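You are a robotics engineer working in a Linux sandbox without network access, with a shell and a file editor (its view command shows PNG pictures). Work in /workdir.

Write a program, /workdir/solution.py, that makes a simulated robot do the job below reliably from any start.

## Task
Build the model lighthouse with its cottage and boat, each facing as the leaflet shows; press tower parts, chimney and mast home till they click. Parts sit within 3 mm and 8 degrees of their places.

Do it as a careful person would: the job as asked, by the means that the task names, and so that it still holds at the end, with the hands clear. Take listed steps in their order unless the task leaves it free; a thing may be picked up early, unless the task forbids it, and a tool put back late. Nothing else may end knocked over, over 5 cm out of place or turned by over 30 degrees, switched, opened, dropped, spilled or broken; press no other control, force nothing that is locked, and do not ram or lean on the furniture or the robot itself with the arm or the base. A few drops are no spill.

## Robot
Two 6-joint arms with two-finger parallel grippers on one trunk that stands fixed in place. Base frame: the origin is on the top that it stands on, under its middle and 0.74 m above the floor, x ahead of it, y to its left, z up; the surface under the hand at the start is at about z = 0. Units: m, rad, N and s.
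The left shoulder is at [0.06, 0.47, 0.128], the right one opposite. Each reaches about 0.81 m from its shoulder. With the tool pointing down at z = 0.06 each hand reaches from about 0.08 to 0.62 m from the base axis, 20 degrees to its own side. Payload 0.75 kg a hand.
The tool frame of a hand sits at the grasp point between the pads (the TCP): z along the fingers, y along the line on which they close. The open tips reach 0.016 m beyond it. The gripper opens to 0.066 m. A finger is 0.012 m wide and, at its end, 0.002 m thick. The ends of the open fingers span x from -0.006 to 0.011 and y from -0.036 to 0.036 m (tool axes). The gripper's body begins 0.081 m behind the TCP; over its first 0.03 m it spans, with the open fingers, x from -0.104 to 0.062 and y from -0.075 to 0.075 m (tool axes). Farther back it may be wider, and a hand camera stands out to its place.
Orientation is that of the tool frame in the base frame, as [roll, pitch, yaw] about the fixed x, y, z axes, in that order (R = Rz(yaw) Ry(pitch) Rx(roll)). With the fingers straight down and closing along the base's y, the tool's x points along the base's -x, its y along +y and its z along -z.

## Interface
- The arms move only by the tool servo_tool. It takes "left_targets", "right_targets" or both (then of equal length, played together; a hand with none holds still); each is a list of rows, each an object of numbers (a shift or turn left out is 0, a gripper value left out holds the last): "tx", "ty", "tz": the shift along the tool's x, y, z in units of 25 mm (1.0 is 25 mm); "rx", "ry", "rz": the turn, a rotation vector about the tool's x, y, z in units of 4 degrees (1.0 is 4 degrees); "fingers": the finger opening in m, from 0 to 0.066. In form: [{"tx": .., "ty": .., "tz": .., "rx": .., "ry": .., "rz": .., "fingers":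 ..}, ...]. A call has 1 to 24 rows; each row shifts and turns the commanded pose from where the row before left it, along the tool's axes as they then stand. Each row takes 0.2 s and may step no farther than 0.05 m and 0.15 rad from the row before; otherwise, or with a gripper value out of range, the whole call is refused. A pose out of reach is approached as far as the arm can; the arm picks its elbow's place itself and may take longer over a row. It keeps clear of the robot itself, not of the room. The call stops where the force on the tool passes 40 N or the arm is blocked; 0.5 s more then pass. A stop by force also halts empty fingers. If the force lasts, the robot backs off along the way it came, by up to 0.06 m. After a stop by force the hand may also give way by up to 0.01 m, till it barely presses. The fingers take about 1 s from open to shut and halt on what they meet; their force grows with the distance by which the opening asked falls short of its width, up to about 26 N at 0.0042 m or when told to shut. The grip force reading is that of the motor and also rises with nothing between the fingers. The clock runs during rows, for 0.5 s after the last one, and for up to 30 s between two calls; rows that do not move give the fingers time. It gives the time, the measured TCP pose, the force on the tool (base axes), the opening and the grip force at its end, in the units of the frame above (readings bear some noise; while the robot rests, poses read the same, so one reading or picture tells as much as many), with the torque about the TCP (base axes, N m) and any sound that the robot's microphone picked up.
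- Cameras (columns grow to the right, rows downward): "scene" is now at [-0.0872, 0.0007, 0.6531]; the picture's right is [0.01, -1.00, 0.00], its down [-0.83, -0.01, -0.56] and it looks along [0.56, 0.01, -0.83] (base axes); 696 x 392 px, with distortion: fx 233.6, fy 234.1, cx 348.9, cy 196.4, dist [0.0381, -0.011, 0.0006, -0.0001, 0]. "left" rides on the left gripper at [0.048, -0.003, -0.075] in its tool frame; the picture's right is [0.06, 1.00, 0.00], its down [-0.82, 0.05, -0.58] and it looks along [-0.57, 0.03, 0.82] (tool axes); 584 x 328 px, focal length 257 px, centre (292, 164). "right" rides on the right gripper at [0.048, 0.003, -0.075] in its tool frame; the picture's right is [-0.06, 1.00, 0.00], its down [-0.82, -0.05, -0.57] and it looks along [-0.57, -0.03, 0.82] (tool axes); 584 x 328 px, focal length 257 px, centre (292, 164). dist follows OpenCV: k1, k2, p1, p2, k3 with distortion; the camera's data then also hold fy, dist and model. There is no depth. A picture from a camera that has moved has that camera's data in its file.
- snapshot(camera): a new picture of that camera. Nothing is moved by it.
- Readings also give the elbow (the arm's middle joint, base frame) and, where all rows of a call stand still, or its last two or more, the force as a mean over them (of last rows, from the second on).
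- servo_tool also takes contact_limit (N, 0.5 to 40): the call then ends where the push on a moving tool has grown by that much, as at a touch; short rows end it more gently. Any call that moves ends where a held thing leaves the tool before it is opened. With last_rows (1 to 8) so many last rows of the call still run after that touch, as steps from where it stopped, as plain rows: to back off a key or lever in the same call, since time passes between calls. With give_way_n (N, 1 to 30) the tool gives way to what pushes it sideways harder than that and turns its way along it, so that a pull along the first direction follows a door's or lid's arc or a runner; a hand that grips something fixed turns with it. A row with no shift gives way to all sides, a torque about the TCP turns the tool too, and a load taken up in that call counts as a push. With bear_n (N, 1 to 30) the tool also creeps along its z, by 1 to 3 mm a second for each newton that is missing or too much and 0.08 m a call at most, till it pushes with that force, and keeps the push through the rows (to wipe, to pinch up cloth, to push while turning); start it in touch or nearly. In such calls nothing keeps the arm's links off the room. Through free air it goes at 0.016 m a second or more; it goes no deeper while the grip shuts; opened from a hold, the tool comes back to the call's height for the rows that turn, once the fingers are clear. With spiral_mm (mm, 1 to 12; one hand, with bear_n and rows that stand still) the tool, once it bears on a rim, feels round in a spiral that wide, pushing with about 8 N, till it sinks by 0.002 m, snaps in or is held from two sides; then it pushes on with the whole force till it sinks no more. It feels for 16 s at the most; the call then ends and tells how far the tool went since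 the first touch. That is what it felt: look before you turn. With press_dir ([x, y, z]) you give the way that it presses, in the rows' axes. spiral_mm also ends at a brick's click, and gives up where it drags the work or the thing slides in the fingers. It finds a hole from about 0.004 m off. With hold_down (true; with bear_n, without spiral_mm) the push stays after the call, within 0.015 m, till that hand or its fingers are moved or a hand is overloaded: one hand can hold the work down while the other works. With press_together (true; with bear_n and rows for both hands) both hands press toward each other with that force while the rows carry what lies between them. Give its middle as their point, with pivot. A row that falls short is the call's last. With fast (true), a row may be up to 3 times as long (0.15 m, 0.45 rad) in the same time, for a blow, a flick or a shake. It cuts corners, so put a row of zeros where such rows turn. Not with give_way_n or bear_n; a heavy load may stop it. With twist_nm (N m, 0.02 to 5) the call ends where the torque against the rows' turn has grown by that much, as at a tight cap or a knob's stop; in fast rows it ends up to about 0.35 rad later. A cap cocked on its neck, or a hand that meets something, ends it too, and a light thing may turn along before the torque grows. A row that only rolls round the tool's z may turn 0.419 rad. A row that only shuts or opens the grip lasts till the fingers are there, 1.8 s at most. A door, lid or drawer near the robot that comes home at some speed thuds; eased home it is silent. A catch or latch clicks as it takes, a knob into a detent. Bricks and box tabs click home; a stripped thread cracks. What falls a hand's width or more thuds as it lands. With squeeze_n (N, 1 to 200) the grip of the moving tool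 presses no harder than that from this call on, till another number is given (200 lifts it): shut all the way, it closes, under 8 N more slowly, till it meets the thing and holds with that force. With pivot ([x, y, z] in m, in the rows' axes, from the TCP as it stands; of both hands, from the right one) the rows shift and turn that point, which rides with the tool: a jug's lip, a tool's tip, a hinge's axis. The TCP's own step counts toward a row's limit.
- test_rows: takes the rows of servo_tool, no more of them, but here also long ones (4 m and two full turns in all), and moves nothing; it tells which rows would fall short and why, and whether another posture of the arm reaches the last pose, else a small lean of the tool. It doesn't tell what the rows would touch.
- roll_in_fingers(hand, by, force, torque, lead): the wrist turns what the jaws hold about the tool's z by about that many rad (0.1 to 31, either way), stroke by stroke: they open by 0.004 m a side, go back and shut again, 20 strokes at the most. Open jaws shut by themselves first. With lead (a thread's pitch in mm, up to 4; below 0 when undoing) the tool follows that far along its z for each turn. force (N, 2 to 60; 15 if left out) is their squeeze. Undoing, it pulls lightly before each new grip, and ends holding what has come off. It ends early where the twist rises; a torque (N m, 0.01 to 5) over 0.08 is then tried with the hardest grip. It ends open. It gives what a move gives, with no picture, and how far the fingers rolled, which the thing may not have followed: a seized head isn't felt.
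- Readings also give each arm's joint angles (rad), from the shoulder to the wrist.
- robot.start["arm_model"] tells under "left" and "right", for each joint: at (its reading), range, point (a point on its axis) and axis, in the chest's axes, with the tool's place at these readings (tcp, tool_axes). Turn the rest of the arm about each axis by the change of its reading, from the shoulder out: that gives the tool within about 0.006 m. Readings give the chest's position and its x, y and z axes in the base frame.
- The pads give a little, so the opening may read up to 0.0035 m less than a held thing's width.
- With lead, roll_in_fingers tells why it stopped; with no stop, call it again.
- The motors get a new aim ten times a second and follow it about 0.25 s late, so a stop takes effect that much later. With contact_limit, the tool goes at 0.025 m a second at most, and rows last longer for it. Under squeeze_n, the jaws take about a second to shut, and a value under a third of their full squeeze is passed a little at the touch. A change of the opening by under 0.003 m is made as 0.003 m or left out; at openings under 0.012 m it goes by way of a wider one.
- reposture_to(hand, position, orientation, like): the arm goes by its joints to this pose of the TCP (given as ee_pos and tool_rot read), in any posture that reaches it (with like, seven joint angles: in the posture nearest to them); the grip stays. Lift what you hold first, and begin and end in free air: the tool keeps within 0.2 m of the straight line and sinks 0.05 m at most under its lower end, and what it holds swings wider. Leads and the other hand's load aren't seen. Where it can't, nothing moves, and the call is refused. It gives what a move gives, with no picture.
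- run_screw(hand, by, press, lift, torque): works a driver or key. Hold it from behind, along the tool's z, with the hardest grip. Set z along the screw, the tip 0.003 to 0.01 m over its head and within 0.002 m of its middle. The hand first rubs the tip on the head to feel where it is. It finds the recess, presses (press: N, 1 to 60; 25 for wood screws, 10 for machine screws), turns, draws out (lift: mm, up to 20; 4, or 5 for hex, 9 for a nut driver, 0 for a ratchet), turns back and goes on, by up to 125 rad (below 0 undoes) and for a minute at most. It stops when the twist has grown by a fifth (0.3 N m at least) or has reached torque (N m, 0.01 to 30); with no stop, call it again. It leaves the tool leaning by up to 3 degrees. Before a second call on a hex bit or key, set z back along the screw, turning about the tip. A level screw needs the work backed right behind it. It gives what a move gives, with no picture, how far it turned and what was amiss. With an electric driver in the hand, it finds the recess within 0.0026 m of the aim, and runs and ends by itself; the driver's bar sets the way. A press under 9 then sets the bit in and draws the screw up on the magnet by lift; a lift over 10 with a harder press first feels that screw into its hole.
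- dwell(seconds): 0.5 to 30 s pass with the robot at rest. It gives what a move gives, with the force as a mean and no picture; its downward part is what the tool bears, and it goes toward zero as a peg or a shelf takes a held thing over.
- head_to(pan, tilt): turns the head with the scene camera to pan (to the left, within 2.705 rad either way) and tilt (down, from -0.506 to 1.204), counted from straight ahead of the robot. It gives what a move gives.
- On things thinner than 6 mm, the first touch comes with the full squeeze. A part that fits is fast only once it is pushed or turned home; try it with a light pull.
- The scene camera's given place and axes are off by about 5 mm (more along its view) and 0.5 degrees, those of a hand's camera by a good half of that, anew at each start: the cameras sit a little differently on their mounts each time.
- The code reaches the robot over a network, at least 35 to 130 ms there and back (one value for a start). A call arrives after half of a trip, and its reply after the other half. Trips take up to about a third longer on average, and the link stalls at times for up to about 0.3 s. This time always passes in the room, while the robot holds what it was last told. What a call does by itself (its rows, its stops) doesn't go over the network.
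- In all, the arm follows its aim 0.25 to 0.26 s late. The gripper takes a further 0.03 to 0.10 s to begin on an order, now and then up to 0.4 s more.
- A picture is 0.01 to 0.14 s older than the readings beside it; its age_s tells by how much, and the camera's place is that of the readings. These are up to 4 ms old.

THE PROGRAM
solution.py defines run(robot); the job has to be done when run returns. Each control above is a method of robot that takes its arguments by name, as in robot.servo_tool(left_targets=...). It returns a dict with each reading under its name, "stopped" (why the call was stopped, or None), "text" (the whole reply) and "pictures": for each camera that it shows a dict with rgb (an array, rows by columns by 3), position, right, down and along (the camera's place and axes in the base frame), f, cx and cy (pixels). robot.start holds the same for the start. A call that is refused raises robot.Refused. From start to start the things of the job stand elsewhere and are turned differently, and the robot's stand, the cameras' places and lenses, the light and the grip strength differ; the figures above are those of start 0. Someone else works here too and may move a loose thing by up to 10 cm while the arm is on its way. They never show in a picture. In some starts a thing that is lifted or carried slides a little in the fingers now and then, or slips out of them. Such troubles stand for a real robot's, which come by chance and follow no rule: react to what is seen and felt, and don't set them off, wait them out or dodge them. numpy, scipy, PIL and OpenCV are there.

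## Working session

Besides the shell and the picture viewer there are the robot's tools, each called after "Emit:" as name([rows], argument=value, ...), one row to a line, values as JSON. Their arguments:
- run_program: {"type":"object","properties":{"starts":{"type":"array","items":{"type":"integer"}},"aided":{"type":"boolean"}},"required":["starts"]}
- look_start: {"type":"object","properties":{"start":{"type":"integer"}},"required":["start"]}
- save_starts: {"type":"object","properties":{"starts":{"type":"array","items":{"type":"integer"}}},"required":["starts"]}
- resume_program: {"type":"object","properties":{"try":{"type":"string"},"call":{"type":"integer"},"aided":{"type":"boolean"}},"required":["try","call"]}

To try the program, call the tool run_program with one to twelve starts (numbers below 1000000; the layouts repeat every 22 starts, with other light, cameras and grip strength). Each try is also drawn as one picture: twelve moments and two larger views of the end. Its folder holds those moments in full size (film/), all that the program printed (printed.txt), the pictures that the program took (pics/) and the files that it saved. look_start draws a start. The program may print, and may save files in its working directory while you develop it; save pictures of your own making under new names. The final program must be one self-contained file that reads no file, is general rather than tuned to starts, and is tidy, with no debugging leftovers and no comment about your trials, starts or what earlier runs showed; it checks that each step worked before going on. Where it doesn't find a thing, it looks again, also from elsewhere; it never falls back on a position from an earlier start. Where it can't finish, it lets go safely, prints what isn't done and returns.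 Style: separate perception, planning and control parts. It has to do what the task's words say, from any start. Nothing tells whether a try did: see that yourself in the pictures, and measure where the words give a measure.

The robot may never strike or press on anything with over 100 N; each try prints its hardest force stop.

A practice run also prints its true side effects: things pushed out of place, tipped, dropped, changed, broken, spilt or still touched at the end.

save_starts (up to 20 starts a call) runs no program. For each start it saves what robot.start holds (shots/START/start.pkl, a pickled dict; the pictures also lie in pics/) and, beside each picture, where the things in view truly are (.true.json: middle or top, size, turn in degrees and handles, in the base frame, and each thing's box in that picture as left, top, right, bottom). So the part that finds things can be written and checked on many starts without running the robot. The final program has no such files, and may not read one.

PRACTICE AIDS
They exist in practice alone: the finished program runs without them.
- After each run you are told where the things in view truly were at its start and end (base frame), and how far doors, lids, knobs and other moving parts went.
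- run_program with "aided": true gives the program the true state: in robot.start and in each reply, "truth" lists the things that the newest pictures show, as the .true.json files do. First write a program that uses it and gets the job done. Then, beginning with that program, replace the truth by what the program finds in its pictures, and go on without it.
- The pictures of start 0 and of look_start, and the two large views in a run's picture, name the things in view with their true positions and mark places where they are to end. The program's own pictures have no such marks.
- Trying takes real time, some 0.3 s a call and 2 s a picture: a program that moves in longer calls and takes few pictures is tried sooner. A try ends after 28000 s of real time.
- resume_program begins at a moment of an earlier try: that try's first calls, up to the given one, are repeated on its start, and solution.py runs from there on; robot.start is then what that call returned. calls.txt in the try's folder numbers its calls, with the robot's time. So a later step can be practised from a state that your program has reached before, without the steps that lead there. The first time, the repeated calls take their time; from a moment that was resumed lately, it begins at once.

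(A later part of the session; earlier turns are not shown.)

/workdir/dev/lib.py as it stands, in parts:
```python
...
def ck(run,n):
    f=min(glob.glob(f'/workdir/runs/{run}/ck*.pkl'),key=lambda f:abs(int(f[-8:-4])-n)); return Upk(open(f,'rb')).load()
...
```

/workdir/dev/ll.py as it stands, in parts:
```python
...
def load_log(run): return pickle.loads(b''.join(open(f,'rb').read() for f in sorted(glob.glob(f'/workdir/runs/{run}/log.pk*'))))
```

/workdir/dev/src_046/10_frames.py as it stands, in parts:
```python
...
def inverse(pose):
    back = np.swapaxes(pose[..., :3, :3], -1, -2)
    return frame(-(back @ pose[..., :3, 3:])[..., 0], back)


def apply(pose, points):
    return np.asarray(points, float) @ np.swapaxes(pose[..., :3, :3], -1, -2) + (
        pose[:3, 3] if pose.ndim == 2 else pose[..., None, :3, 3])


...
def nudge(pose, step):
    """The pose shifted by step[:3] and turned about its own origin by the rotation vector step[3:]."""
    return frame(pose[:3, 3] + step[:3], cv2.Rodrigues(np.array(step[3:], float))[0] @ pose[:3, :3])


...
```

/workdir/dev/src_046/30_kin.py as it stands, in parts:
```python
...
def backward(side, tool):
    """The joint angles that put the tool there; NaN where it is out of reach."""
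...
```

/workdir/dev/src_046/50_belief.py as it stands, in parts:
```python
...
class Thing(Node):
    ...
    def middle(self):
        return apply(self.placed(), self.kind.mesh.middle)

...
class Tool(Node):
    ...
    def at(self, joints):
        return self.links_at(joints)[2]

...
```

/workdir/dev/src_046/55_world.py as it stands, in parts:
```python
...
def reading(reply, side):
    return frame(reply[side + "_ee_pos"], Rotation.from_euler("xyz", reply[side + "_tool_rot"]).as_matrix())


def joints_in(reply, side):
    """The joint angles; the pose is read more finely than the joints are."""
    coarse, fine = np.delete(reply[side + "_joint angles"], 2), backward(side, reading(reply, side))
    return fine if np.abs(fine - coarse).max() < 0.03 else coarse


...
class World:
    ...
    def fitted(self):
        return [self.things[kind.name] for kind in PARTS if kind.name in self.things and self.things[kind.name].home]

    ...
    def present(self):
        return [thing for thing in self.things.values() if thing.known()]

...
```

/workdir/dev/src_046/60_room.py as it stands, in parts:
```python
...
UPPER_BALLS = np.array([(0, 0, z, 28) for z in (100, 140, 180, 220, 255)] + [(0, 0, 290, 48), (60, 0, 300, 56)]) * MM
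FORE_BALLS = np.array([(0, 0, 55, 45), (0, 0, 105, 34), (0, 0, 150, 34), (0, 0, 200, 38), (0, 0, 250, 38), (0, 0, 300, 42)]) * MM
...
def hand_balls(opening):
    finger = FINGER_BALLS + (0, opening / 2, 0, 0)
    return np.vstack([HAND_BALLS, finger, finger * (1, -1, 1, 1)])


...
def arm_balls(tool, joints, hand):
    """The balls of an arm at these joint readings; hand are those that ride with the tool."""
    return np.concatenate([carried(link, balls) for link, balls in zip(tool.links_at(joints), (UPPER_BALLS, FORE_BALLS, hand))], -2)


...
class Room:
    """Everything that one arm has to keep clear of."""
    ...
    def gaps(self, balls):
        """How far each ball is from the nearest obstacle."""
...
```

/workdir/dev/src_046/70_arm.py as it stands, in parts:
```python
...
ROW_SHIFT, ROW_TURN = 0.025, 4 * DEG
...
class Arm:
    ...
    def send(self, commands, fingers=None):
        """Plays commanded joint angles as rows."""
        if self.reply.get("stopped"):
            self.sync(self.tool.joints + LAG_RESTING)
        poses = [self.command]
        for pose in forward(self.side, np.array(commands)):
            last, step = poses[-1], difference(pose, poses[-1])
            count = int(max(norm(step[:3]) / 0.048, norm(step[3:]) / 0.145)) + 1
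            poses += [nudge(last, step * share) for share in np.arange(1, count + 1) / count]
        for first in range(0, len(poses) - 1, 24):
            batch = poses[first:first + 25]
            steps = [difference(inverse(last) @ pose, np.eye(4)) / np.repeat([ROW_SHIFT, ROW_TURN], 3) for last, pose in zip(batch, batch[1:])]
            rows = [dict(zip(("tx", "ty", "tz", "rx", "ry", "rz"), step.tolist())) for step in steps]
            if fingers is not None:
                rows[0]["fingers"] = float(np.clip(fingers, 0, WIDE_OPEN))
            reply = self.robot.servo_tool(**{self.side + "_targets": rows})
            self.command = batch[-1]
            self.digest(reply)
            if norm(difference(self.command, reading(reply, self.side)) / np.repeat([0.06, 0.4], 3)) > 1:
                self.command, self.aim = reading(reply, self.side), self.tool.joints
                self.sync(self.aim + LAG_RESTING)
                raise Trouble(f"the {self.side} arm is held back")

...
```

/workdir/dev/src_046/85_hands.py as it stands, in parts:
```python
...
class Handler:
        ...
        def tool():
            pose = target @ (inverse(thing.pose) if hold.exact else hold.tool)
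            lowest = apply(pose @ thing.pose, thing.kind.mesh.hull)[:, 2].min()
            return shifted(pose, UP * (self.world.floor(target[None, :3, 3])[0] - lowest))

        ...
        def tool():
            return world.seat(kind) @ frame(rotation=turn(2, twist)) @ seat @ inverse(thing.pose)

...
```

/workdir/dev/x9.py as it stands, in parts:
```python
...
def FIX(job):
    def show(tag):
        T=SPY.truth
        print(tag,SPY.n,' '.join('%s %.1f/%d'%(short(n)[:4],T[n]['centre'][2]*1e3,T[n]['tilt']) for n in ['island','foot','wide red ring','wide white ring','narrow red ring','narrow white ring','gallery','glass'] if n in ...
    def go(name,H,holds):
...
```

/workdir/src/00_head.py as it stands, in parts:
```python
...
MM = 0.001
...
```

```bash
cd /workdir && cat src/60_room.py | sed -n 1,125p
```

```text
# ======================================================================================
# Planning: what is in the way
# ======================================================================================

FAR = 0.04    # wider gaps aren't told apart
LEEWAY = np.array([0.1, 0.07, 0.1, 0.2, 0.08, 0.2])    # plans keep so far from the limits of the joints if they can

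# Balls that fill the links of an arm: x, y, z and radius
UPPER_BALLS = np.array([(0, 0, z, 28) for z in (100, 140, 180, 220, 255)] + [(0, 0, 290, 48), (60, 0, 300, 56)]) * MM
FORE_BALLS = np.array([(0, 0, 55, 45), (0, 0, 105, 34), (0, 0, 150, 34), (0, 0, 200, 38), (0, 0, 250, 38), (0, 0, 300, 42)]) * MM
HAND_BALLS = np.array([(0, 0, -165, 40), (0, 0, -130, 40), (-82, 0, -115, 32), (-50, 0, -122, 30)] + [
    (x, y * side, z, radius) for side in (1, -1)
    for x, y, z, radius in ((46, 9, -90, 20), (0, 22, -105, 32), (0, 57, -98, 26), (10, 69, -87, 8), (-10, 69, -87, 8))]) * MM
FINGER_BALLS = np.array([(2.5 + x * side, y, z, radius) for side in (1, -1) for x, y, z, radius in (
    (5, 1, 15, 1), (5, 2.3, 9, 2.5), (5.7, 5, 0, 4), (6, 5.5, -12, 6), (7, 8, -27, 9), (8, 11, -45, 12), (8, 14, -65, 16),
    (8, 11, -10, 3.5), (9.5, 15.5, -20, 4.5), (11, 19.5, -31, 5.5), (12.5, 23.5, -43, 6.5))]) * MM


def hand_balls(opening):
    finger = FINGER_BALLS + (0, opening / 2, 0, 0)
    return np.vstack([HAND_BALLS, finger, finger * (1, -1, 1, 1)])


@lru_cache
def piece_balls(kind):
    points = kind.mesh.scatter(50)[0]
    return np.c_[points, np.full(len(points), 0.15 * kind.mesh.radius)]


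def carried(pose, balls):
    centres = apply(pose, balls[:, :3])
    return np.concatenate([centres, np.broadcast_to(balls[:, 3:], centres.shape[:-1] + (1,))], -1)


def arm_balls(tool, joints, hand):
    """The balls of an arm at these joint readings; hand are those that ride with the tool."""
    return np.concatenate([carried(link, balls) for link, balls in zip(tool.links_at(joints), (UPPER_BALLS, FORE_BALLS, hand))], -2)


def arm_solids(tool):
    upper, fore, hand = tool.links_at(tool.joints)
    return [block(70, 90, 0, 335, pose=upper), block(84, 100, -45, 340, radius=40, pose=fore),
            block(170, 150, -170, -70, (-20, 0), 40, hand), block(40, 100, -70, 18, pose=hand)]


class Room:
    """Everything that one arm has to keep clear of."""

    def __init__(self, world, without=(), arm=None):
        self.ground, self.groups = world.ground, []
        for thing in world.present():
            if thing not in without:
                self.add([(thing.placed() @ pose, half, radius) for pose, half, radius in thing.kind.solids])
        for shoulder in SHOULDER.values():
            self.add([drum(110, 0, 90, shoulder[:2] / MM)])
        self.add([block(400, 500, 0, 900, (-180, 0))])
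        if arm is not None:
            self.add(arm_solids(world.tools[arm]))

    def add(self, solids):
        middles = np.array([pose[:3, 3] for pose, _, _ in solids])
        extents = np.array([np.abs(pose[:3, :3]) @ half for pose, half, _ in solids])
        self.groups.append(((middles - extents).min(0), (middles + extents).max(0),
                            [(inverse(pose), half, radius) for pose, half, radius in solids]))

    def gaps(self, balls):
        """How far each ball is from the nearest obstacle."""
        points, radii = balls[..., :3].reshape(-1, 3), balls[..., 3].ravel()
        distances = np.minimum(self.ground.distance(points), FAR + radii)
        lows, highs = points.T - distances, points.T + distances
        for low, high, solids in self.groups:
            near = np.flatnonzero(((highs > low[:, None]) & (lows < high[:, None])).all(0))
            for to_solid, half, radius in solids if len(near) else ():
                outside = np.abs(apply(to_solid, points[near])) - half
                beside = norm(np.maximum(outside[:, :2] + radius, 0)) - radius
                distances[near] = np.minimum(distances[near], np.hypot(np.maximum(beside, 0), np.maximum(outside[:, 2], 0)))
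        return (distances - radii).reshape(balls.shape[:-1])


def riding_balls(world, side):
    """The balls of a hand as it is now, and of what it holds."""
    held = [carried(thing.pose, piece_balls(thing.kind)) for thing in world.held(side)]
    return np.vstack([hand_balls(world.openings[side]), *held])


def shortfall(value, wanted, span):
    return (np.maximum(wanted - value, 0) / span) ** 2


def strain(joints):
    """How awkward a posture is; infinite where it is beyond the limits."""
    cost = (shortfall(joints[..., 2], 0.95, 0.3) + shortfall(joints[..., 4], 0.65, 0.25) + shortfall(-joints[..., 4], -1.7, 0.3)
            + 0.15 * joints[..., 3] ** 2 + 0.05 * joints[..., 5] ** 2
            + shortfall(np.minimum(joints - LOWEST, HIGHEST - joints), LEEWAY, LEEWAY / 5).sum(-1))
    return np.where(within_range(joints), cost, np.inf)


# ======================================================================================
# Planning: paths
# ======================================================================================

TRAVEL = np.array([0.5, 0.5, 0.4, 0.2, 0.2, 0.1])    # about so far the hand moves with each radian of a joint


def between(start, end, step=0.012):
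    return np.linspace(start, end, int(np.abs(end - start) @ TRAVEL / step) + 2)


def plan_path(world, side, goal, margin=0.02):
    """Joint angles to go through to reach the goal. The margin is kept except close to both ends."""
    tool, room, hand = world.tools[side], Room(world, world.held(side), OTHER[side]), riding_balls(world, side)
    ends = arm_balls(tool, np.array([tool.joints, goal]), hand)
    end_gaps = room.gaps(ends)

    def free(path):
        balls = arm_balls(tool, path, hand)
        needed = (end_gaps[:, None] + 0.25 * norm(balls[..., :3] - ends[:, None, :, :3])).min(0)
        return (room.gaps(balls) > np.minimum(needed, margin) - 2 * MM).all(1)

    if free(between(tool.joints, goal)).all():
        return [goal]
    random = np.random.default_rng(0)
    for scatter in (0.5, 1, 2):
        nodes = tool.joints + np.clip(random.uniform(-0.3, 1.3, (150, 1)), 0, 1) * (goal - tool.joints)
        nodes += scatter * random.random((150, 1)) * random.normal((0, -0.6, 0.2, 0, 0, 0), (0.25, 0.4, 0.5, 0.3, 0.4, 0.2), (150, 6))
```

```bash
cd /workdir && cat src/64_holds.py
```

```text
# ======================================================================================
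# Planning: grasps and regrasps
# ======================================================================================

STIFFNESS = np.array([50, 370, 330, 40, 145, 40])   # of the joints, in N m / rad
PAD = np.array([2.5, 0, 16]) * MM                   # the middle of the fingers' ends in the tool frame
TIP_CORNERS = PAD + np.array([(-6, 0, 0), (6, 0, 0)]) * MM
CARRYING_LEAN, PRESSING_LEAN = 62 * DEG, 92 * DEG   # so far the fingers may lean from straight down
BLIND_LEAN = -25 * DEG                              # at this lean the camera looks along a held piece and misses its tilt
ASKEW = 32 * DEG                                    # so far the fingers may tilt with a piece that stands crooked
REGRASP, GRAZE = 4, 20                              # the costs of one more move, and of nearly touching something


@dataclass(eq=False)
class Hold:
    """A way to grip a piece."""
    tool: np.ndarray        # in the piece's frame
    contact: np.ndarray     # likewise, midway between the pads
    width: float
    exact: bool             # the piece stays as it is when the fingers close
    cost: float
    early: float = 0        # the piece is let go so high over its seat, and slides down its peg by itself


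def level_from_above(upward, lean=CARRYING_LEAN, roll=8 * DEG):
    """Whether a tool points down enough and closes about level; upward is the vertical in the tool's frame."""
    return (upward[..., 2] < -np.cos(lean)) & (np.abs(upward[..., 1]) < np.sin(roll))


def standing(pose):
    return abs(pose[2, 2]) > np.cos(ASKEW)


def hold_at(contact, rotation, bite, resting):
    """The tool's pose with a contact so far behind the fingertips, raised to keep them off the ground in all resting poses."""
    tool = frame(contact - rotation @ (PAD - UP * bite), rotation)
    for rest in resting:
        if level_from_above(rest[2, :3] @ rotation):
            tool = shifted(tool, rest[2, :3] * max(2.2 * MM - apply(rest @ tool, TIP_CORNERS)[:, 2].min(), 0))
    return tool


def edge_hold(azimuth, width, low, early, lean):
    """A hold on an upright edge or peg that runs through the pads from near their lower corners."""
    rotation = leaning(azimuth, lean)
    tool = frame(low - rotation @ (PAD + (TIP_CORNERS[1] - PAD) * np.sin(lean)), rotation)
    tool = shifted(tool, UP * (low[2] - apply(tool, TIP_CORNERS)[:, 2].min()))
    return Hold(tool, low + 5 * MM * UP, width, True, 7 if early else 4, early)


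@lru_cache
def exact_holds(kind):
    resting = [pose for rest in rests(kind) for pose in (spun(kind, rest) if abs(rest[2, 2]) < 0.97 else [rest])]
    holds = [Hold(hold_at(np.array(contact) * MM, rotation, bite * MM, resting), np.array(contact) * MM, width * MM, True, 0)
             for azimuth, width, contact, bite in kind.grips for rotation in leaning(azimuth * DEG, np.arange(-180, 180, 5) * DEG)]
    return holds + [edge_hold(azimuth * DEG, width * MM, np.array(low) * MM, early * MM, lean * DEG)
                    for azimuth, width, low, early in kind.edge_grips for lean in np.arange(-60, 61, 2.5)]


@lru_cache
def top_holds(kind):
    """Ways to press a piece with the lower corners of the fingertips on its top, in line with its axis."""
    width, contact = kind.top[0] * MM, UP * kind.top[1] * MM
    return [Hold(frame(contact - rotation @ TIP_CORNERS[int(lean > 0)], rotation), contact, width, True, 0)
            for azimuth, *_ in kind.grips for lean in np.r_[-60:-9:5, 10:61:5] for rotation in [leaning(azimuth * DEG, lean * DEG)]]


def pinches(kind, pose):
    """Rough holds from all round, in the middle and at the near end, good enough to shift a piece on the ground."""
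    pose, middle = spun(kind, pose)[0], np.array(kind.grips[0][2]) * MM
    rest, hull = shifted(pose, -UP * apply(pose, kind.mesh.hull)[:, 2].min()), kind.mesh.hull - middle
    holds = []
    for azimuth in np.arange(0, 360, 360 if kind.round and abs(pose[2, 2]) > 0.97 else 10) * DEG:
        ahead, across = turn(2, azimuth).T[:2] @ pose[:3, :3]
        width, near = 2 * np.abs(hull @ across).max(), (hull @ ahead).min() + 0.015
        for shift in ([0, near] if near < -0.005 else [0]) if width < WIDE_OPEN - 0.006 else []:
            contact = middle + shift * ahead
            holds += [Hold(hold_at(contact, rotation, 3 * MM, [rest]), contact, width, False, 1.5 - 60 * shift)
                      for rotation in pose[:3, :3].T @ leaning(azimuth, np.array([0, 20, 35, 42, 47, 50, 53, 56]) * DEG)]
    return holds


def opening_for(width, fitting=False):
    return min(width + (np.clip(0.4 * width, 0.005, 0.009) if fitting else 0.016), WIDE_OPEN)


def approach(kind, tool, fitting):
    """The shifts from a tool's pose at a piece to the station just over it, and to the one clear of it."""
    back = -tool[..., :3, 2]
    sideways = back[..., 2:] < np.cos(CARRYING_LEAN + 0.5 * DEG)
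    over = np.where(sideways, 0.03 * back, UP * ((kind.rise + 14) if fitting else 20) * MM)
    return over, over + np.where(sideways | fitting, 0.04 * back, 0.025 * back + 0.03 * UP)


def yielding(side, joints, force):
    """How far the joints give under a force that the fingertips exert."""
    matrix = jacobian(side, joints)
    torque = np.cross(forward(side, joints)[..., :3, :3] @ (PAD / 2), force)
    return ((matrix[..., :3, :] * force[:, None]).sum(-2) + (matrix[..., 3:, :] * torque[..., None]).sum(-2)) / STIFFNESS


def spun(kind, pose):
    """The poses of a piece that differ from this one only by its symmetry, as far as they suit a level grip."""
    if not kind.round:
        return pose @ frame(rotation=turn(2, np.arange(kind.fold) * 2 * np.pi / kind.fold))
    angles = np.arange(0, 360, 10) * DEG if standing(pose) else np.arctan2(pose[2, 1], pose[2, 0]) + np.array([0, np.pi])
    poses = pose @ frame(rotation=turn(2, angles))
    if kind.reversible and pose[2, 2] < np.cos(ASKEW):
        return np.r_[poses, poses @ frame(2 * kind.mesh.middle, turn(1, np.pi))]
    return poses


@dataclass
class Move:
    """One arm takes a piece from where it is and puts it elsewhere."""
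    thing: Thing
    side: str
    hold: Hold
    source: np.ndarray      # the poses of the piece; a round one is turned about its axis to suit the hold
    target: np.ndarray
    final: bool             # the target is its seat


class Station:
    """A place where a piece is picked up or put down, fitted or only pressed, with the cost for each arm and hold."""

    def __init__(self, world, thing, holds, pose, fitting=False, pressing=False):
        self.world, self.thing, self.holds, self.checked = world, thing, holds, False
        self.fitting, self.pressing = fitting, pressing
        self.poses = spun(thing.kind, pose)
        held, exact = np.array([hold.tool for hold in holds]), np.array([hold.exact for hold in holds])
        as_it_lies = (self.poses[:, 2, :3] @ spun(thing.kind, thing.placed())[0, 2, :3] > 0.99) & (not fitting)
        level = level_from_above(self.poses[:, 2, :3] @ held[:, :3, :3], PRESSING_LEAN if pressing else CARRYING_LEAN,
                                 ASKEW if standing(pose) else 8 * DEG)
        self.hold, self.spin = np.nonzero(level & (exact[:, None] | as_it_lies))
        early = fitting * np.array([hold.early for hold in holds])
        self.tools = shifted(self.poses[self.spin] @ held[self.hold], np.outer(early[self.hold], UP))
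        self.shifts = [0 * UP, *approach(thing.kind, self.tools, fitting)]
        self.joints = {side: np.array([world.tools[side].joints_for(shifted(self.tools, shift)) for shift in self.shifts])
                       for side in SIDES}
        self.costs = {side: self.posture_costs(side) + np.array([hold.cost for hold in holds])[self.hold] for side in SIDES}

    def posture_costs(self, side):
        joints = self.joints[side]
        lean = np.arctan2(-self.tools[:, 2, 0], -self.tools[:, 2, 2])
        cost = strain(joints).max(0) + np.where(np.ptp(joints, axis=0).max(1) < 0.9, 0, np.inf)
        if self.pressing:
            cost += (lean / (50 * DEG)) ** 2 + 2 * (lean > CARRYING_LEAN)
        else:
            cost += ((lean - 22 * DEG) / ((30 if self.fitting else 50) * DEG)) ** 2
            cost += 5 * self.fitting * np.exp(-((lean - BLIND_LEAN) / (15 * DEG)) ** 2)
        if (self.fitting or self.pressing) and self.thing.kind.clicks:
            cost += (norm(yielding(side, joints[0], -20 * UP)) / 0.045) ** 2
        return np.where(np.isfinite(cost), cost, np.inf)

    def check(self):
        """Adds the cost of coming close to other things. The balls are a little too large; brushing a thing is the last resort."""
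        room, widths = Room(self.world, without=[self.thing]), np.array([hold.width for hold in self.holds])[self.hold].round(3)
        for side in SIDES:
            for width in np.unique(widths[np.isfinite(self.costs[side])]):
                some = np.flatnonzero(np.isfinite(self.costs[side]) & (widths == width))
                joints = self.joints[side][:, some]
                hand = np.vstack([hand_balls(opening_for(width, self.fitting)), hand_balls(width)[len(HAND_BALLS):]])
                balls = arm_balls(self.world.tools[side], np.r_[joints, [joints[1:].mean(0)]], hand)
                gaps, radii = room.gaps(balls).min(0), balls[0, ..., 3]
                wanted = 3 * MM + 0.35 * radii
                lifted = carried(shifted(self.poses[self.spin[some]], self.shifts[2][some]), piece_balls(self.thing.kind))
                load = FAR if self.pressing else room.gaps(lifted).min(1)
                cost = shortfall(gaps, wanted, wanted).sum(1) + GRAZE * (gaps.min(1) < 0) + shortfall(load, 0.015, 0.015)
                least = (gaps + 0.12 * radii).min(1)
                self.costs[side][some] += np.where((least > -2 * MM) & (load > 0), cost + 2 * GRAZE * (least < 0), np.inf)
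        self.checked = True

    def table(self):
        """The least cost for each arm and hold."""
        table = np.full((2, len(self.holds)), np.inf)
        for row, side in zip(table, SIDES):
            np.minimum.at(row, self.hold, self.costs[side])
        return table.ravel()

    def pose_for(self, side, hold):
        return self.poses[self.spin[np.where(self.hold == hold, self.costs[side], np.inf).argmin()]]


def free_spots(world, thing, shared=False, count=12):
    """Level places, spread over the reach of either arm or of both, where a piece can be put with room around it."""
    places, radius = ground_grid(0.005 if shared else 0.01), thing.kind.mesh.radius
    reaches = np.sort([norm((places - SHOULDER[side])[:, :2]) for side in SIDES], 0)
    places = places[world.ground.firm(places, radius + 0.04) & (reaches[0] > 0.33) & (places[:, 0] > 0.22)
                    & (np.abs(places[:, 1]) < 0.5) & (reaches[1] < 0.73 if shared else reaches[0] < 0.66)]
    places[:, 2] = world.floor(places)
    room = Room(world, without=[thing])
    ring = np.c_[turn(2, np.arange(12) * 30 * DEG)[:, 0] * (radius + (0.003 if shared else 0.008)), np.full(12, MM)]
    disc = np.vstack([ring * (share, share, 1, 1) for share in (1, 0.7, 0.4, 0.15)])
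    even = room.gaps(carried(frame(places + 0.008 * UP), disc)).min(1) > 0.006
    even &= np.ptp(world.floor((places[:, None] + ring[:, :3]).reshape(-1, 3)).reshape(len(places), -1), axis=1) == 0
    places = places[even & (places[:, 2] < ((ROCK_TOP if shared else TRAY_FLOOR) + 1) * MM)]
    space = room.gaps(carried(frame(places + 0.03 * UP), ring * (1.5, 1.5, 1, 0))).mean(1)
    spots, apart = [], np.full(len(places), 0.15)
    while len(spots) < count and len(places) and apart.max() > 0.015:
        spots.append(places[(apart * space ** 2).argmax()])
        apart = np.minimum(apart, norm(places - spots[-1]))
    return spots


def spare_stations(world, thing, holds, resting, suitable=lambda spot: True):
    spots = free_spots(world, thing) + free_spots(world, thing, True, 16)
    return [Station(world, thing, holds, shifted(pose, spot)) for spot in filter(suitable, spots)
            for rest in resting for pose in orientations(thing.kind, rest, 30)]


def first_move(source, ways, goals, penalties=0):
    """The cost and the first move of the cheapest chain from the source, maybe by way of other stations, to one of the goals."""
    stations = [source, *ways, *goals]
    tables = np.array([station.table() for station in stations]) + penalties
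    while True:
        to_go = np.where(np.arange(len(stations)) > len(ways), 0, np.inf)
        for _ in range(4):
            to_go = np.minimum(to_go, REGRASP + (tables + (tables + to_go[:, None]).min(0)).min(1))
        if np.isinf(to_go[0]):
            return np.inf, None
        holds, chain, onward = [], [0], (tables + to_go[:, None]).min(0)
        while to_go[chain[-1]]:
            holds.append((tables[chain[-1]] + onward).argmin())
            chain.append((tables[:, holds[-1]] + to_go).argmin())
        unchecked = [index for index in chain if not stations[index].checked]
        if not unchecked:
            side, hold = divmod(holds[0], len(source.holds))
            side, target = SIDES[side], stations[chain[1]]
            return to_go[0], Move(source.thing, side, source.holds[hold], source.pose_for(side, hold),
                                  target.pose_for(side, hold), target.fitting)
        for index in unchecked:
            stations[index].check()
            tables[index] = stations[index].table() + penalties


def shunned(holds, failed):
    """Extra costs for the holds that are like those of moves that have failed."""
    axes = np.array([hold.tool[:3, 2] for hold in holds])
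    costs = np.zeros((len(SIDES), len(holds)))
    for move in failed:
        costs[SIDES.index(move.side)] += 1.5 * (axes @ move.hold.tool[:3, 2] > 0.99)
    return costs.ravel()


def stable_rests(kind):
    """The resting poses in which a piece can be left; the beacon stands upright only in its holder."""
    return rests(kind)[1:2] if kind.stand == "holder" else [
        rest for rest in rests(kind) if (np.abs(np.abs(rest[2, :3]).max() - 1) < 0.01 and not (kind.lathed and rest[2, 2] < -0.9))]


def move_to_seat(world, thing, failed):
    """The cost of bringing a piece to its seat, and the next move: straight there, or to another place if no one hold does well.

    A piece whose facing matters but isn't clear is first stood up in the open, so that it can be seen.
    """
    kind, pose, holds = thing.kind, thing.placed(), exact_holds(thing.kind)

    def goals():
        if kind.facings > 1 and not (thing.faced and thing.upright()) and not world.on_peg(thing):
            return spare_stations(world, thing, holds, rests(kind)[:1], lambda spot: norm(spot - thing.middle()) > 0.06)
        return [Station(world, thing, holds, world.seat(kind), True)]

    cost, move = first_move(Station(world, thing, holds, pose), [], goals(), shunned(holds, failed))
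    if cost < 2 * REGRASP + 3 or world.on_peg(thing):
        return cost, move
    holds, resting = holds + pinches(kind, pose), stable_rests(kind)
    ways = spare_stations(world, thing, holds, resting[:1] if thing.upright() else resting)
    return first_move(Station(world, thing, holds, pose), ways, goals(), shunned(holds, failed))


def move_aside(world, thing, places, distance):
    """A move that takes a piece so far away from some places, or None."""
    holds = exact_holds(thing.kind)
    goals = spare_stations(world, thing, holds, [nearest_rest(thing.kind, thing.placed())], lambda spot: norm(spot - places).min() > distance)
    return first_move(Station(world, thing, holds, thing.placed()), [], goals)[1]


def plan_move(world, thing, failed=()):
    """The next move for a piece, or one that takes a loose piece out of its way."""
    (cost, move), ends = move_to_seat(world, thing, failed), np.array([thing.middle(), world.seat(thing.kind)[:3, 3]])
    for other in dict.fromkeys(world.near(ends[0], 0.18) + world.near(ends[1], 0.1)):
        if cost > GRAZE + 2 * REGRASP and other is not thing and other.kind.on and other.parent is None:
            other.lost = True
            helps = move_to_seat(world, thing, failed)[0] + 0.75 * GRAZE < cost
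            other.lost = False
            aside = move_aside(world, other, ends, 0.2) if helps else None
            if aside is not None:
                return aside
    if move is None:
        raise Trouble(f"no arm can bring the {thing.name} to its place")
    return move


def plan_press(world, thing, holds, failed=()):
    """The best of these holds on a piece that is on its peg, or None."""
    station = Station(world, thing, holds, thing.placed(), pressing=True)
    station.check()
    costs = station.table() + shunned(holds, failed)
    if costs.min() > 3 * GRAZE:
        return None
    side, hold = divmod(costs.argmin(), len(holds))
    pose = station.pose_for(SIDES[side], hold)
    return Move(thing, SIDES[side], holds[hold], pose, pose, True)


def plan_onward(world, move, seat, failed=()):
    """The rest of a move, with the piece just as the fingers now have it: to its seat if wanted and possible, else to the ground.

    A piece that has turned too far in the fingers is put down tilted; it turns back as it lands.
    """
    thing, side, kind = move.thing, move.side, move.thing.kind
    hold, best_rest = replace(move.hold, tool=inverse(thing.pose), exact=True), stable_rests(kind)[:1]

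    def on_ground(resting, *tilts):
        turns = Rotation.from_rotvec(np.outer(tilts, hold.tool[:3, 1]), degrees=True)
        return spare_stations(world, thing, [hold], [lying(kind, down) for rest in resting for down in turns.apply(-rest[2, :3])],
                              lambda spot: all(norm(spot - move.target[:3, 3]) > 0.04 for move in failed))

    for way in [None] * seat + [(best_rest, 0), (best_rest, 15, -15), (best_rest, 28, -28), (rests(kind), 0),
                                ([thing.placed()], 0, 30, -30)]:
        stations = [Station(world, thing, [hold], world.seat(kind), True)] if way is None else on_ground(*way)
        for station in stations:
            station.check()
        best = min(stations, key=lambda station: station.costs[side].min(initial=np.inf), default=None)
        if best and np.isfinite(best.costs[side].min(initial=np.inf)):
            return Move(thing, side, hold, move.source, best.pose_for(side, 0), best.fitting)
    raise Trouble(f"there is no place to put the {thing.name} down")
```

```bash
cd /workdir/dev && cat lib.py | head -40; cat ll.py; sed -n 1,25p t52.py; ls ../runs/046_start139 | grep -E "ck0[78]|log" ; sed -n 1,80p ../src/50_belief.py | grep -n "class\|def "; sed -n '/^class Tool/,/^class Thing/p' ../src/50_belief.py
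```

```text
"""loads src/*.py for offline work"""
import sys,glob,pickle,json,time,os
for _f in sorted(glob.glob('/workdir/src/*.py')): exec(compile(open(_f).read(),_f,'exec'))
exec(compile(open('/workdir/dev/aid.py').read(),'/workdir/dev/aid.py','exec'))
class Upk(pickle.Unpickler):
    def persistent_load(s,p):
        a,b=p.split(':'); return KINDS[b] if a=='kind' else None if a=='robot' else globals()[b]
def ck(run,n):
    f=min(glob.glob(f'/workdir/runs/{run}/ck*.pkl'),key=lambda f:abs(int(f[-8:-4])-n)); return Upk(open(f,'rb')).load()
def lean_of(T): return np.degrees(np.arctan2(-T[...,2,0],-T[...,2,2]))
def describe(st):
    out=''
    for ph in range(2):
        for side in SIDES:
            c=st.costs[side]; ok=np.isfinite(c)
            if ok.any(): i=c.argmin(); out+=' %s %s n%d best %.0f lean %d az %d%s;'%('chk' if ph else 'ik',side[0],ok.sum(),c[i],lean_of(st.tools[i]),np.degrees(heading(st.tools[i]))+180,'' if st.holds[st.hold[i]].exact else ' pinch')
        if not ph: st.check()
    return out
def plot(w,spots=(),name='/workdir/pics/a.png',s=700):
    g=w.ground; X,Y=np.mgrid[0.9:0.0:-1/s,0.75:-0.75:-1/s]; P=np.c_[X.ravel(),Y.ravel(),0*X.ravel()]
    im=np.where(g.firm(P,0)[:,None],np.where((g.room[g.cells(P)]==0)[:,None],(200,120,120),(200,220,240)),(90,90,90)).reshape(*X.shape,3).astype('u1')
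    px=lambda p:np.c_[(0.75-p[:,1])*s,(0.9-p[:,0])*s].astype('i4')
    for t in w.present(): cv2.polylines(im,[cv2.convexHull(px(apply(t.placed(),t.kind.mesh.hull)))],True,(0,0,0),1)
    for sh in SHOULDER.values():
        for r in(.65,.72): cv2.circle(im,tuple(px(sh[None])[0].tolist()),int(r*s),(0,160,0),1)
    for i,p in enumerate(spots): c=tuple(px(p[None])[0].tolist()); cv2.circle(im,c,3,(0,0,255),-1); cv2.putText(im,str(i),c,0,.4,(0,0,255),1)
    return im
import pickle,glob
def load_log(run): return pickle.loads(b''.join(open(f,'rb').read() for f in sorted(glob.glob(f'/workdir/runs/{run}/log.pk*'))))
exec(open('/workdir/dev/lib.py').read())
for a in sys.argv[1:]:
    run,n,name=a.split(':'); job=ck(run,int(n)); w=job.world; th=w.things[name]; out=a
    for i in range(6):
        t=time.time()
        try: m=plan_move(w,th)
        except Trouble as e: print(e); break
        qs=[w.tools[m.side].joints_for(P@m.hold.tool) for P in (m.source,m.target)]
        print(a,m.thing.name,m.side,'exact' if m.hold.exact else 'pinch',m.source[:3,3].round(3),'->',m.target[:3,3].round(3),'lean %d %d'%tuple(lean_of(P@m.hold.tool) for P in (m.source,m.target)),qs[0].round(2),qs[1].round(2),'%.0fs'%(time.time()-t),m.hold.cost)
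        if m.final: break
        w.put(m.thing.name,m.thing.kind,m.target,spread(MM,DEG))
ck0723.pkl
ck0765.pkl
ck0824.pkl
log.pk00
log.pk01
log.pk02
log.pk03
log.txt
5:class Belief:
8:    def __init__(self):
12:    def enrol(self, owner, covariance):
20:    def reset(self, slots, covariance):
24:    def locate(self, node):
35:    def relative(self, node, other):
43:    def doubt(self, node, other=None):
47:    def absorb(self, matrix, prior, step, information):
57:    def measure(self, node, other, pose, information):
64:    def attach(self, node, parent, noise):
76:class Node:
79:    def __init__(self, belief, pose, covariance, parent=None):
class Tool(Node):
    """Where an arm's tool truly is: its readings corrected by joint offsets, a shifted and tilted base,
    and a small local error that fades as the arm moves on."""

    PRIOR = np.diag(np.r_[np.array([1.5, 1.2, 1.5, 4.5, 3, 3]) * DEG, [7 * MM] * 3, [0.5 * DEG] * 2] ** 2)
    LOCAL = spread(0.6 * MM, 0.15 * DEG)

    def __init__(self, belief, side, joints):
        self.belief, self.side, self.joints, self.parent = belief, side, joints, None
        self.errors = np.zeros(17)
        belief.enrol(self, np.pad(self.PRIOR, (0, 6)) + np.pad(self.LOCAL, (11, 0)))

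    def correct(self, change):
        self.errors = self.errors + change

    def base(self):
        return nudge(frame(SHOULDER[self.side]), np.r_[self.errors[6:11], 0]) @ frame(-SHOULDER[self.side])

    def links_at(self, joints):
        base = self.base()
        upper, fore, tool = (base @ link for link in links(self.side, joints + self.errors[:6]))
        return upper, fore, frame(tool[..., :3, 3] + self.errors[11:14], cv2.Rodrigues(self.errors[14:])[0] @ tool[..., :3, :3])

    def at(self, joints):
        return self.links_at(joints)[2]

    def joints_for(self, pose):
        """The joint readings at which the tool truly has this pose."""
        pose = frame(pose[..., :3, 3] - self.errors[11:14], cv2.Rodrigues(-self.errors[14:])[0] @ pose[..., :3, :3])
        return backward(self.side, inverse(self.base()) @ pose) - self.errors[:6]

    def local(self):
        pose = self.at(self.joints)
        return pose, np.c_[jacobian(self.side, self.joints + self.errors[:6]),
                           lever(pose[:3, 3] - SHOULDER[self.side])[:, :5], np.eye(6)]

    def note(self, joints):
        """Takes a new reading."""
        kept = np.exp(-norm((joints - self.joints) * (1, 1, 1, 0.4, 0.6, 0.3)) / 0.4)
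        slots, covariance = slice(self.slots.stop - 6, self.slots.stop), self.belief.covariance
        self.joints = joints
        self.errors[11:] *= kept
        covariance[slots] *= kept
        covariance[:, slots] *= kept
        covariance[slots, slots] += (1 - kept ** 2) * self.LOCAL
```

```bash
cd /workdir/dev && cat > t104.py <<'EOF'
"""gaps of the hand during calls a..b. usage: run ck side a b thing"""
exec(open('/workdir/dev/lib.py').read())
run,n,side,a,b,name=sys.argv[1:7]; job=ck(run,int(n)); w=job.world
start,L=__import__('ll').load_log(run); L=[l for l in L if l[2] is not None]
room=Room(w,without=[w.things[name]]); tool=w.tools[side]
for i in range(int(a),int(b)+1):
    r=L[i-1][2]
    if side+'_ee_pos' not in r: continue
    q=joints_in(r,side); H=hand_balls(r[side+'_opening']); B=arm_balls(tool,q,H); g=room.gaps(B); k=np.argsort(g)[:3]; n0=len(UPPER_BALLS)+len(FORE_BALLS)
    T=inverse(tool.at(q))
    print(i,r.get('heard') or '',' ; '.join('%s %.1f'%((H[j-n0]/MM).round().astype(int) if j>=n0 else 'arm%d'%j,g[j]/MM) for j in k),'| in tool:',' '.join('%s %s'%(t.name[:8],(apply(T,t.middle())/MM).round().astype(int)) for t in w.fitted() if t.name in('gallery','dome','wide white ring')),q.round(2))
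EOF
export OMP_NUM_THREADS=1 OPENBLAS_NUM_THREADS=1; python3 t104.py 046_start139 824 left 797 812 cottage; sed -n '/== 1459/,/== 1575/p' ../runs/042_start70/log.txt | grep -B4 -A2 "pop" | cut -c1-170
```

```text
797  [ -82    0 -115   32] 20.8 ; arm7 40.0 ; arm5 40.0 | in tool: wide whi [-103   19   27] gallery [-137   19  -58] dome [-157   18 -108] [ 0.72  0.64  1.04  0.38  1.2  -0.75]
799  [ -82    0 -115   32] 12.2 ; arm7 40.0 ; arm5 40.0 | in tool: wide whi [-100   18   20] gallery [-133   19  -66] dome [-152   19 -117] [ 0.73  0.67  1.    0.36  1.21 -0.74]
800  [ -82    0 -115   32] 6.1 ; [ -50    0 -122   30] 38.8 ; arm5 40.0 | in tool: wide whi [-101   17   10] gallery [-133   18  -76] dome [-152   18 -127] [ 0.73  0.69  1.    0.35  1.2  -0.74]
801  [ -82    0 -115   32] 1.7 ; [ 8 17 15  1] 33.9 ; [  8 -17  15   1] 33.9 | in tool: wide whi [-102   16   -1] gallery [-134   17  -87] dome [-153   17 -138] [ 0.74  0.7   1.    0.34  1.18 -0.73]
802 pop [ -82    0 -115   32] -2.9 ; [  8 -17  15   1] 24.1 ; [ 8 17 15  1] 24.4 | in tool: wide whi [-102   16  -12] gallery [-133   16  -98] dome [-152   16 -149] [ 0.74  0.73  0.99  0.34  1.17 -0.73]
804  [ -82    0 -115   32] -3.6 ; [  8 -17  15   1] 24.4 ; [ 8 17 15  1] 25.6 | in tool: wide whi [-100   15  -11] gallery [-132   16  -96] dome [-151   16 -147] [ 0.74  0.73  0.99  0.35  1.16 -0.73]
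805  [ -82    0 -115   32] -1.3 ; [  8 -17  15   1] 16.3 ; [ 8 17 15  1] 16.5 | in tool: wide whi [-105   16  -19] gallery [-136   17 -105] dome [-155   17 -156] [ 0.74  0.73  1.02  0.35  1.13 -0.73]
807  [ -82    0 -115   32] -0.7 ; [ 8 17 15  1] 13.1 ; [  8 -17  15   1] 14.6 | in tool: wide whi [-106   17  -23] gallery [-137   17 -109] dome [-156   17 -160] [ 0.74  0.73  1.02  0.35  1.14 -0.73]
808  [ -82    0 -115   32] -0.9 ; [ 8 17 15  1] 13.2 ; [  8 -17  15   1] 14.3 | in tool: wide whi [-105   17  -23] gallery [-137   17 -109] dome [-156   17 -160] [ 0.74  0.74  1.02  0.35  1.13 -0.74]
809  [ -82    0 -115   32] -0.4 ; [ 8 17 15  1] 11.3 ; [  8 -17  15   1] 12.9 | in tool: wide whi [-106   17  -25] gallery [-137   17 -111] dome [-156   17 -162] [ 0.74  0.74  1.02  0.35  1.13 -0.73]
810  [ -82    0 -115   32] -0.3 ; [ 8 17 15  1] 10.8 ; [  8 -17  15   1] 12.4 | in tool: wide whi [-106   17  -26] gallery [-137   17 -112] dome [-156   17 -163] [ 0.74  0.74  1.02  0.35  1.13 -0.73]
811  [ -82    0 -115   32] 0.7 ; [ 8 17 15  1] 9.2 ; [  8 -17  15   1] 11.2 | in tool: wide whi [-107   17  -28] gallery [-138   17 -114] dome [-157   17 -165] [ 0.74  0.74  1.02  0.35  1.13 -0.73]
812  [ -82    0 -115   32] 1.5 ; [ 8 17 15  1] 8.1 ; [  8 -17  15   1] 10.0 | in tool: wide whi [-108   16  -30] gallery [-139   16 -116] dome [-157   16 -167] [ 0.74  0.75  1.02  0.35  1.13 -0.73]
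    1481 creep e[-2.1 0.4 -4.3] lag -1 -35 -20 1 1 -7 F 6 -1 -6 op 11.0 
    1482 creep e[-0.5 0.4 -0.7] lag -1 -34 -19 2 0 -3 F 8 0 -7 op 11.0 
  look 1484 l mast 0.84 
== 1484 fit mast left exact w12 lean 30 at [ 0.394 -0.117  0.055] q [ 0.98  1.02  0.58  0.26  1.07 -0.53]
  !! 1485  pop
    1487 travel e[0.8 -0.1 -1.4] lag 0 -1 -29 1 10 0 F -14 19 -4 op 11.0 
  look 1488 l mast 0.83 islan 0.82 boat 0.42 roof 0.89 
```

```bash
cd /workdir/dev && cat > t105.py <<'EOF'
"""gaps along the commanded rows of call a. usage: run ck side a thing"""
exec(open('/workdir/dev/lib.py').read())
run,n,side,a,name=sys.argv[1:6]; job=ck(run,int(n)); w=job.world; a=int(a)
start,L=__import__('ll').load_log(run); L=[l for l in L if l[2] is not None]
tool=w.tools[side]; room=Room(w,without=[t for t in w.present() if t.name not in('dome','glass','gallery','narrow white ring')]); room.groups=room.groups[:4]
r=next(l[2] for l in L[a-2::-1] if side+'_ee_pos' in l[2]); P=reading(r,side); H=hand_balls(r[side+'_opening'])
for row in L[a-1][1][side+'_targets']:
    P=P@nudge(np.eye(4),np.array([row[k] for k in("tx","ty","tz","rx","ry","rz")])*np.repeat([ROW_SHIFT,ROW_TURN],3))
    q=backward(side,P); B=arm_balls(tool,q,H); g=room.gaps(B); k=np.argsort(g)[:2]; n0=len(UPPER_BALLS)+len(FORE_BALLS); T=inverse(tool.at(q))
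    print(' ; '.join('%s %.1f'%((H[j-n0]/MM).round().astype(int) if j>=n0 else 'arm%d'%j,g[j]/MM) for j in k),'| in tool:',' '.join('%s %s'%(t.name[:8],(apply(T,t.middle())/MM).round().astype(int)) for t in w.fitted() if t.name in('dome',)),q.round(2))
print(joints_in(L[a-1][2],side).round(2))
EOF
export OMP_NUM_THREADS=1 OPENBLAS_NUM_THREADS=1; ls ../runs/042_start70 | grep -c log.pk; python3 t105.py 042_start70 1459 left 1485 mast; sed -n 125,174p ../src/60_room.py
```

```text
5
arm7 40.0 ; arm5 40.0 | in tool: dome [ 202 -360 -331] [ 0.05  0.61  1.29 -0.24  0.83  0.55]
arm7 40.0 ; arm5 40.0 | in tool: dome [ 197 -359 -326] [ 0.06  0.61  1.28 -0.23  0.84  0.54]
arm7 40.0 ; arm5 40.0 | in tool: dome [ 190 -358 -321] [ 0.07  0.61  1.27 -0.23  0.84  0.53]
arm7 40.0 ; arm5 40.0 | in tool: dome [ 183 -356 -315] [ 0.08  0.61  1.26 -0.22  0.84  0.52]
arm7 40.0 ; arm5 40.0 | in tool: dome [ 175 -354 -307] [ 0.1   0.61  1.25 -0.22  0.85  0.5 ]
arm7 40.0 ; arm5 40.0 | in tool: dome [ 164 -352 -298] [ 0.12  0.61  1.23 -0.21  0.85  0.49]
arm7 40.0 ; arm5 40.0 | in tool: dome [ 152 -348 -287] [ 0.14  0.61  1.21 -0.2   0.86  0.46]
arm7 40.0 ; arm5 40.0 | in tool: dome [ 137 -342 -273] [ 0.17  0.61  1.19 -0.19  0.86  0.43]
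arm7 40.0 ; arm5 40.0 | in tool: dome [ 121 -334 -257] [ 0.2   0.61  1.17 -0.17  0.87  0.4 ]
arm7 40.0 ; arm5 40.0 | in tool: dome [ 104 -323 -239] [ 0.23  0.61  1.14 -0.16  0.88  0.36]
arm7 40.0 ; arm5 40.0 | in tool: dome [  85 -310 -219] [ 0.27  0.61  1.1  -0.14  0.89  0.32]
arm7 40.0 ; arm5 40.0 | in tool: dome [  68 -293 -198] [ 0.32  0.61  1.07 -0.12  0.9   0.28]
arm7 40.0 ; arm5 40.0 | in tool: dome [  51 -272 -176] [ 0.36  0.62  1.03 -0.1   0.92  0.23]
arm7 40.0 ; arm5 40.0 | in tool: dome [  36 -249 -153] [ 0.41  0.62  0.98 -0.08  0.93  0.18]
arm7 40.0 ; arm5 40.0 | in tool: dome [  25 -222 -131] [ 0.46  0.62  0.94 -0.06  0.94  0.13]
arm7 40.0 ; arm5 40.0 | in tool: dome [  17 -194 -110] [ 0.51  0.62  0.9  -0.04  0.96  0.07]
arm7 40.0 ; arm5 40.0 | in tool: dome [  12 -164  -91] [ 0.56  0.62  0.85 -0.02  0.97  0.02]
[  0 -57 -98  26] 39.9 ; arm7 40.0 | in tool: dome [  12 -135  -74] [ 0.61  0.62  0.81  0.    0.98 -0.03]
[  0 -57 -98  26] 24.3 ; [ 10 -69 -87   8] 26.3 | in tool: dome [  15 -106  -59] [ 0.66  0.63  0.77  0.02  1.   -0.08]
[  0 -57 -98  26] 14.3 ; [ 10 -69 -87   8] 16.0 | in tool: dome [ 21 -80 -47] [ 0.7   0.63  0.73  0.04  1.01 -0.12]
[ 15 -29 -43   6] 11.8 ; [ 14 -25 -31   6] 13.2 | in tool: dome [ 30 -56 -38] [ 0.74  0.63  0.7   0.06  1.02 -0.16]
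[ 15 -29 -43   6] 1.0 ; [ 10 -16 -45  12] 6.2 | in tool: dome [ 39 -35 -30] [ 0.77  0.63  0.66  0.07  1.03 -0.2 ]
[ 10 -16 -45  12] 10.8 ; [ 10 -14 -27   9] 14.4 | in tool: dome [ 49 -17 -25] [ 0.8   0.63  0.63  0.08  1.04 -0.23]
[ 10 -16 -45  12] 24.1 ; [ 10  16 -45  12] 24.1 | in tool: dome [ 58  -2 -21] [ 0.83  0.63  0.61  0.1   1.05 -0.26]
[ 0.85  0.61  0.63  0.05  1.05 -0.25]
        nodes += scatter * random.random((150, 1)) * random.normal((0, -0.6, 0.2, 0, 0, 0), (0.25, 0.4, 0.5, 0.3, 0.4, 0.2), (150, 6))
        nodes = np.vstack([tool.joints, goal, nodes[within_range(nodes) & free(nodes)][:70]])
        lengths, checked = norm((nodes[:, None] - nodes) * TRAVEL) + 0.03, set()
        for _ in range(400):
            total, next_node = dijkstra(lengths, indices=1, return_predecessors=True)
            if np.isinf(total[0]):
                break
            route = [0]
            while route[-1] != 1:
                route.append(next_node[route[-1]])
            for a, b in zip(route, route[1:]):
                if (a, b) not in checked and not free(between(nodes[a], nodes[b])).all():
                    lengths[a, b] = lengths[b, a] = np.inf
                    break
                checked.add((a, b))
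            else:
                return list(nodes[route[1:]])
    if margin > 0.008:
        return plan_path(world, side, goal, margin / 2)
    raise Trouble(f"there is no free path for the {side} arm")


# ======================================================================================
# Planning: viewpoints
# ======================================================================================

CLEAR_RAY = np.array([-0.42, 0, 0.907])    # in the tool frame: along it the hand's camera looks out between open fingertips


def plan_view(world, sides, target, distance, merit, margin=0.025):
    """The arm and the joint angles for a look at a target; merit rates lines of sight. None if there is no way."""
    azimuths, leans = np.meshgrid(np.arange(0, 360, 15) * DEG, np.arange(-40, 56, 7.5) * DEG)
    rotations = np.tile(leaning(azimuths.ravel(), leans.ravel()), (3, 1, 1))
    scales = np.repeat([1, 1.25, 1.6], azimuths.size)
    sights = rotations @ CLEAR_RAY
    eyes = target - sights * (distance * scales)[:, None]
    best = (np.inf, None)
    for side in sides:
        tool, room = world.tools[side], Room(world, world.held(side), OTHER[side] if world.held(OTHER[side]) else None)
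        joints = tool.joints_for(frame(eyes - rotations @ world.mounts[side][:3, 3], rotations))
        cost = 0.3 * strain(joints) + 2 * (scales - 1) - merit(sights) + 0.5 * norm((joints - tool.joints) * TRAVEL)
        fit = np.flatnonzero(np.isfinite(cost))
        if len(fit):
            clear = room.gaps(arm_balls(tool, joints[fit], riding_balls(world, side))).min(1) > margin
            line = np.linspace(eyes[fit], target - sights[fit] * 0.06, 16, axis=1)
            hidden = room.gaps(np.pad(line, ((0, 0), (0, 0), (0, 1)), constant_values=0.008)).min(1) < 0
            cost = np.where(clear, cost[fit] + 3 * hidden, np.inf)
            if cost.min() < best[0]:
                best = (cost.min(), (side, joints[fit[cost.argmin()]]))
    return best[1]
```

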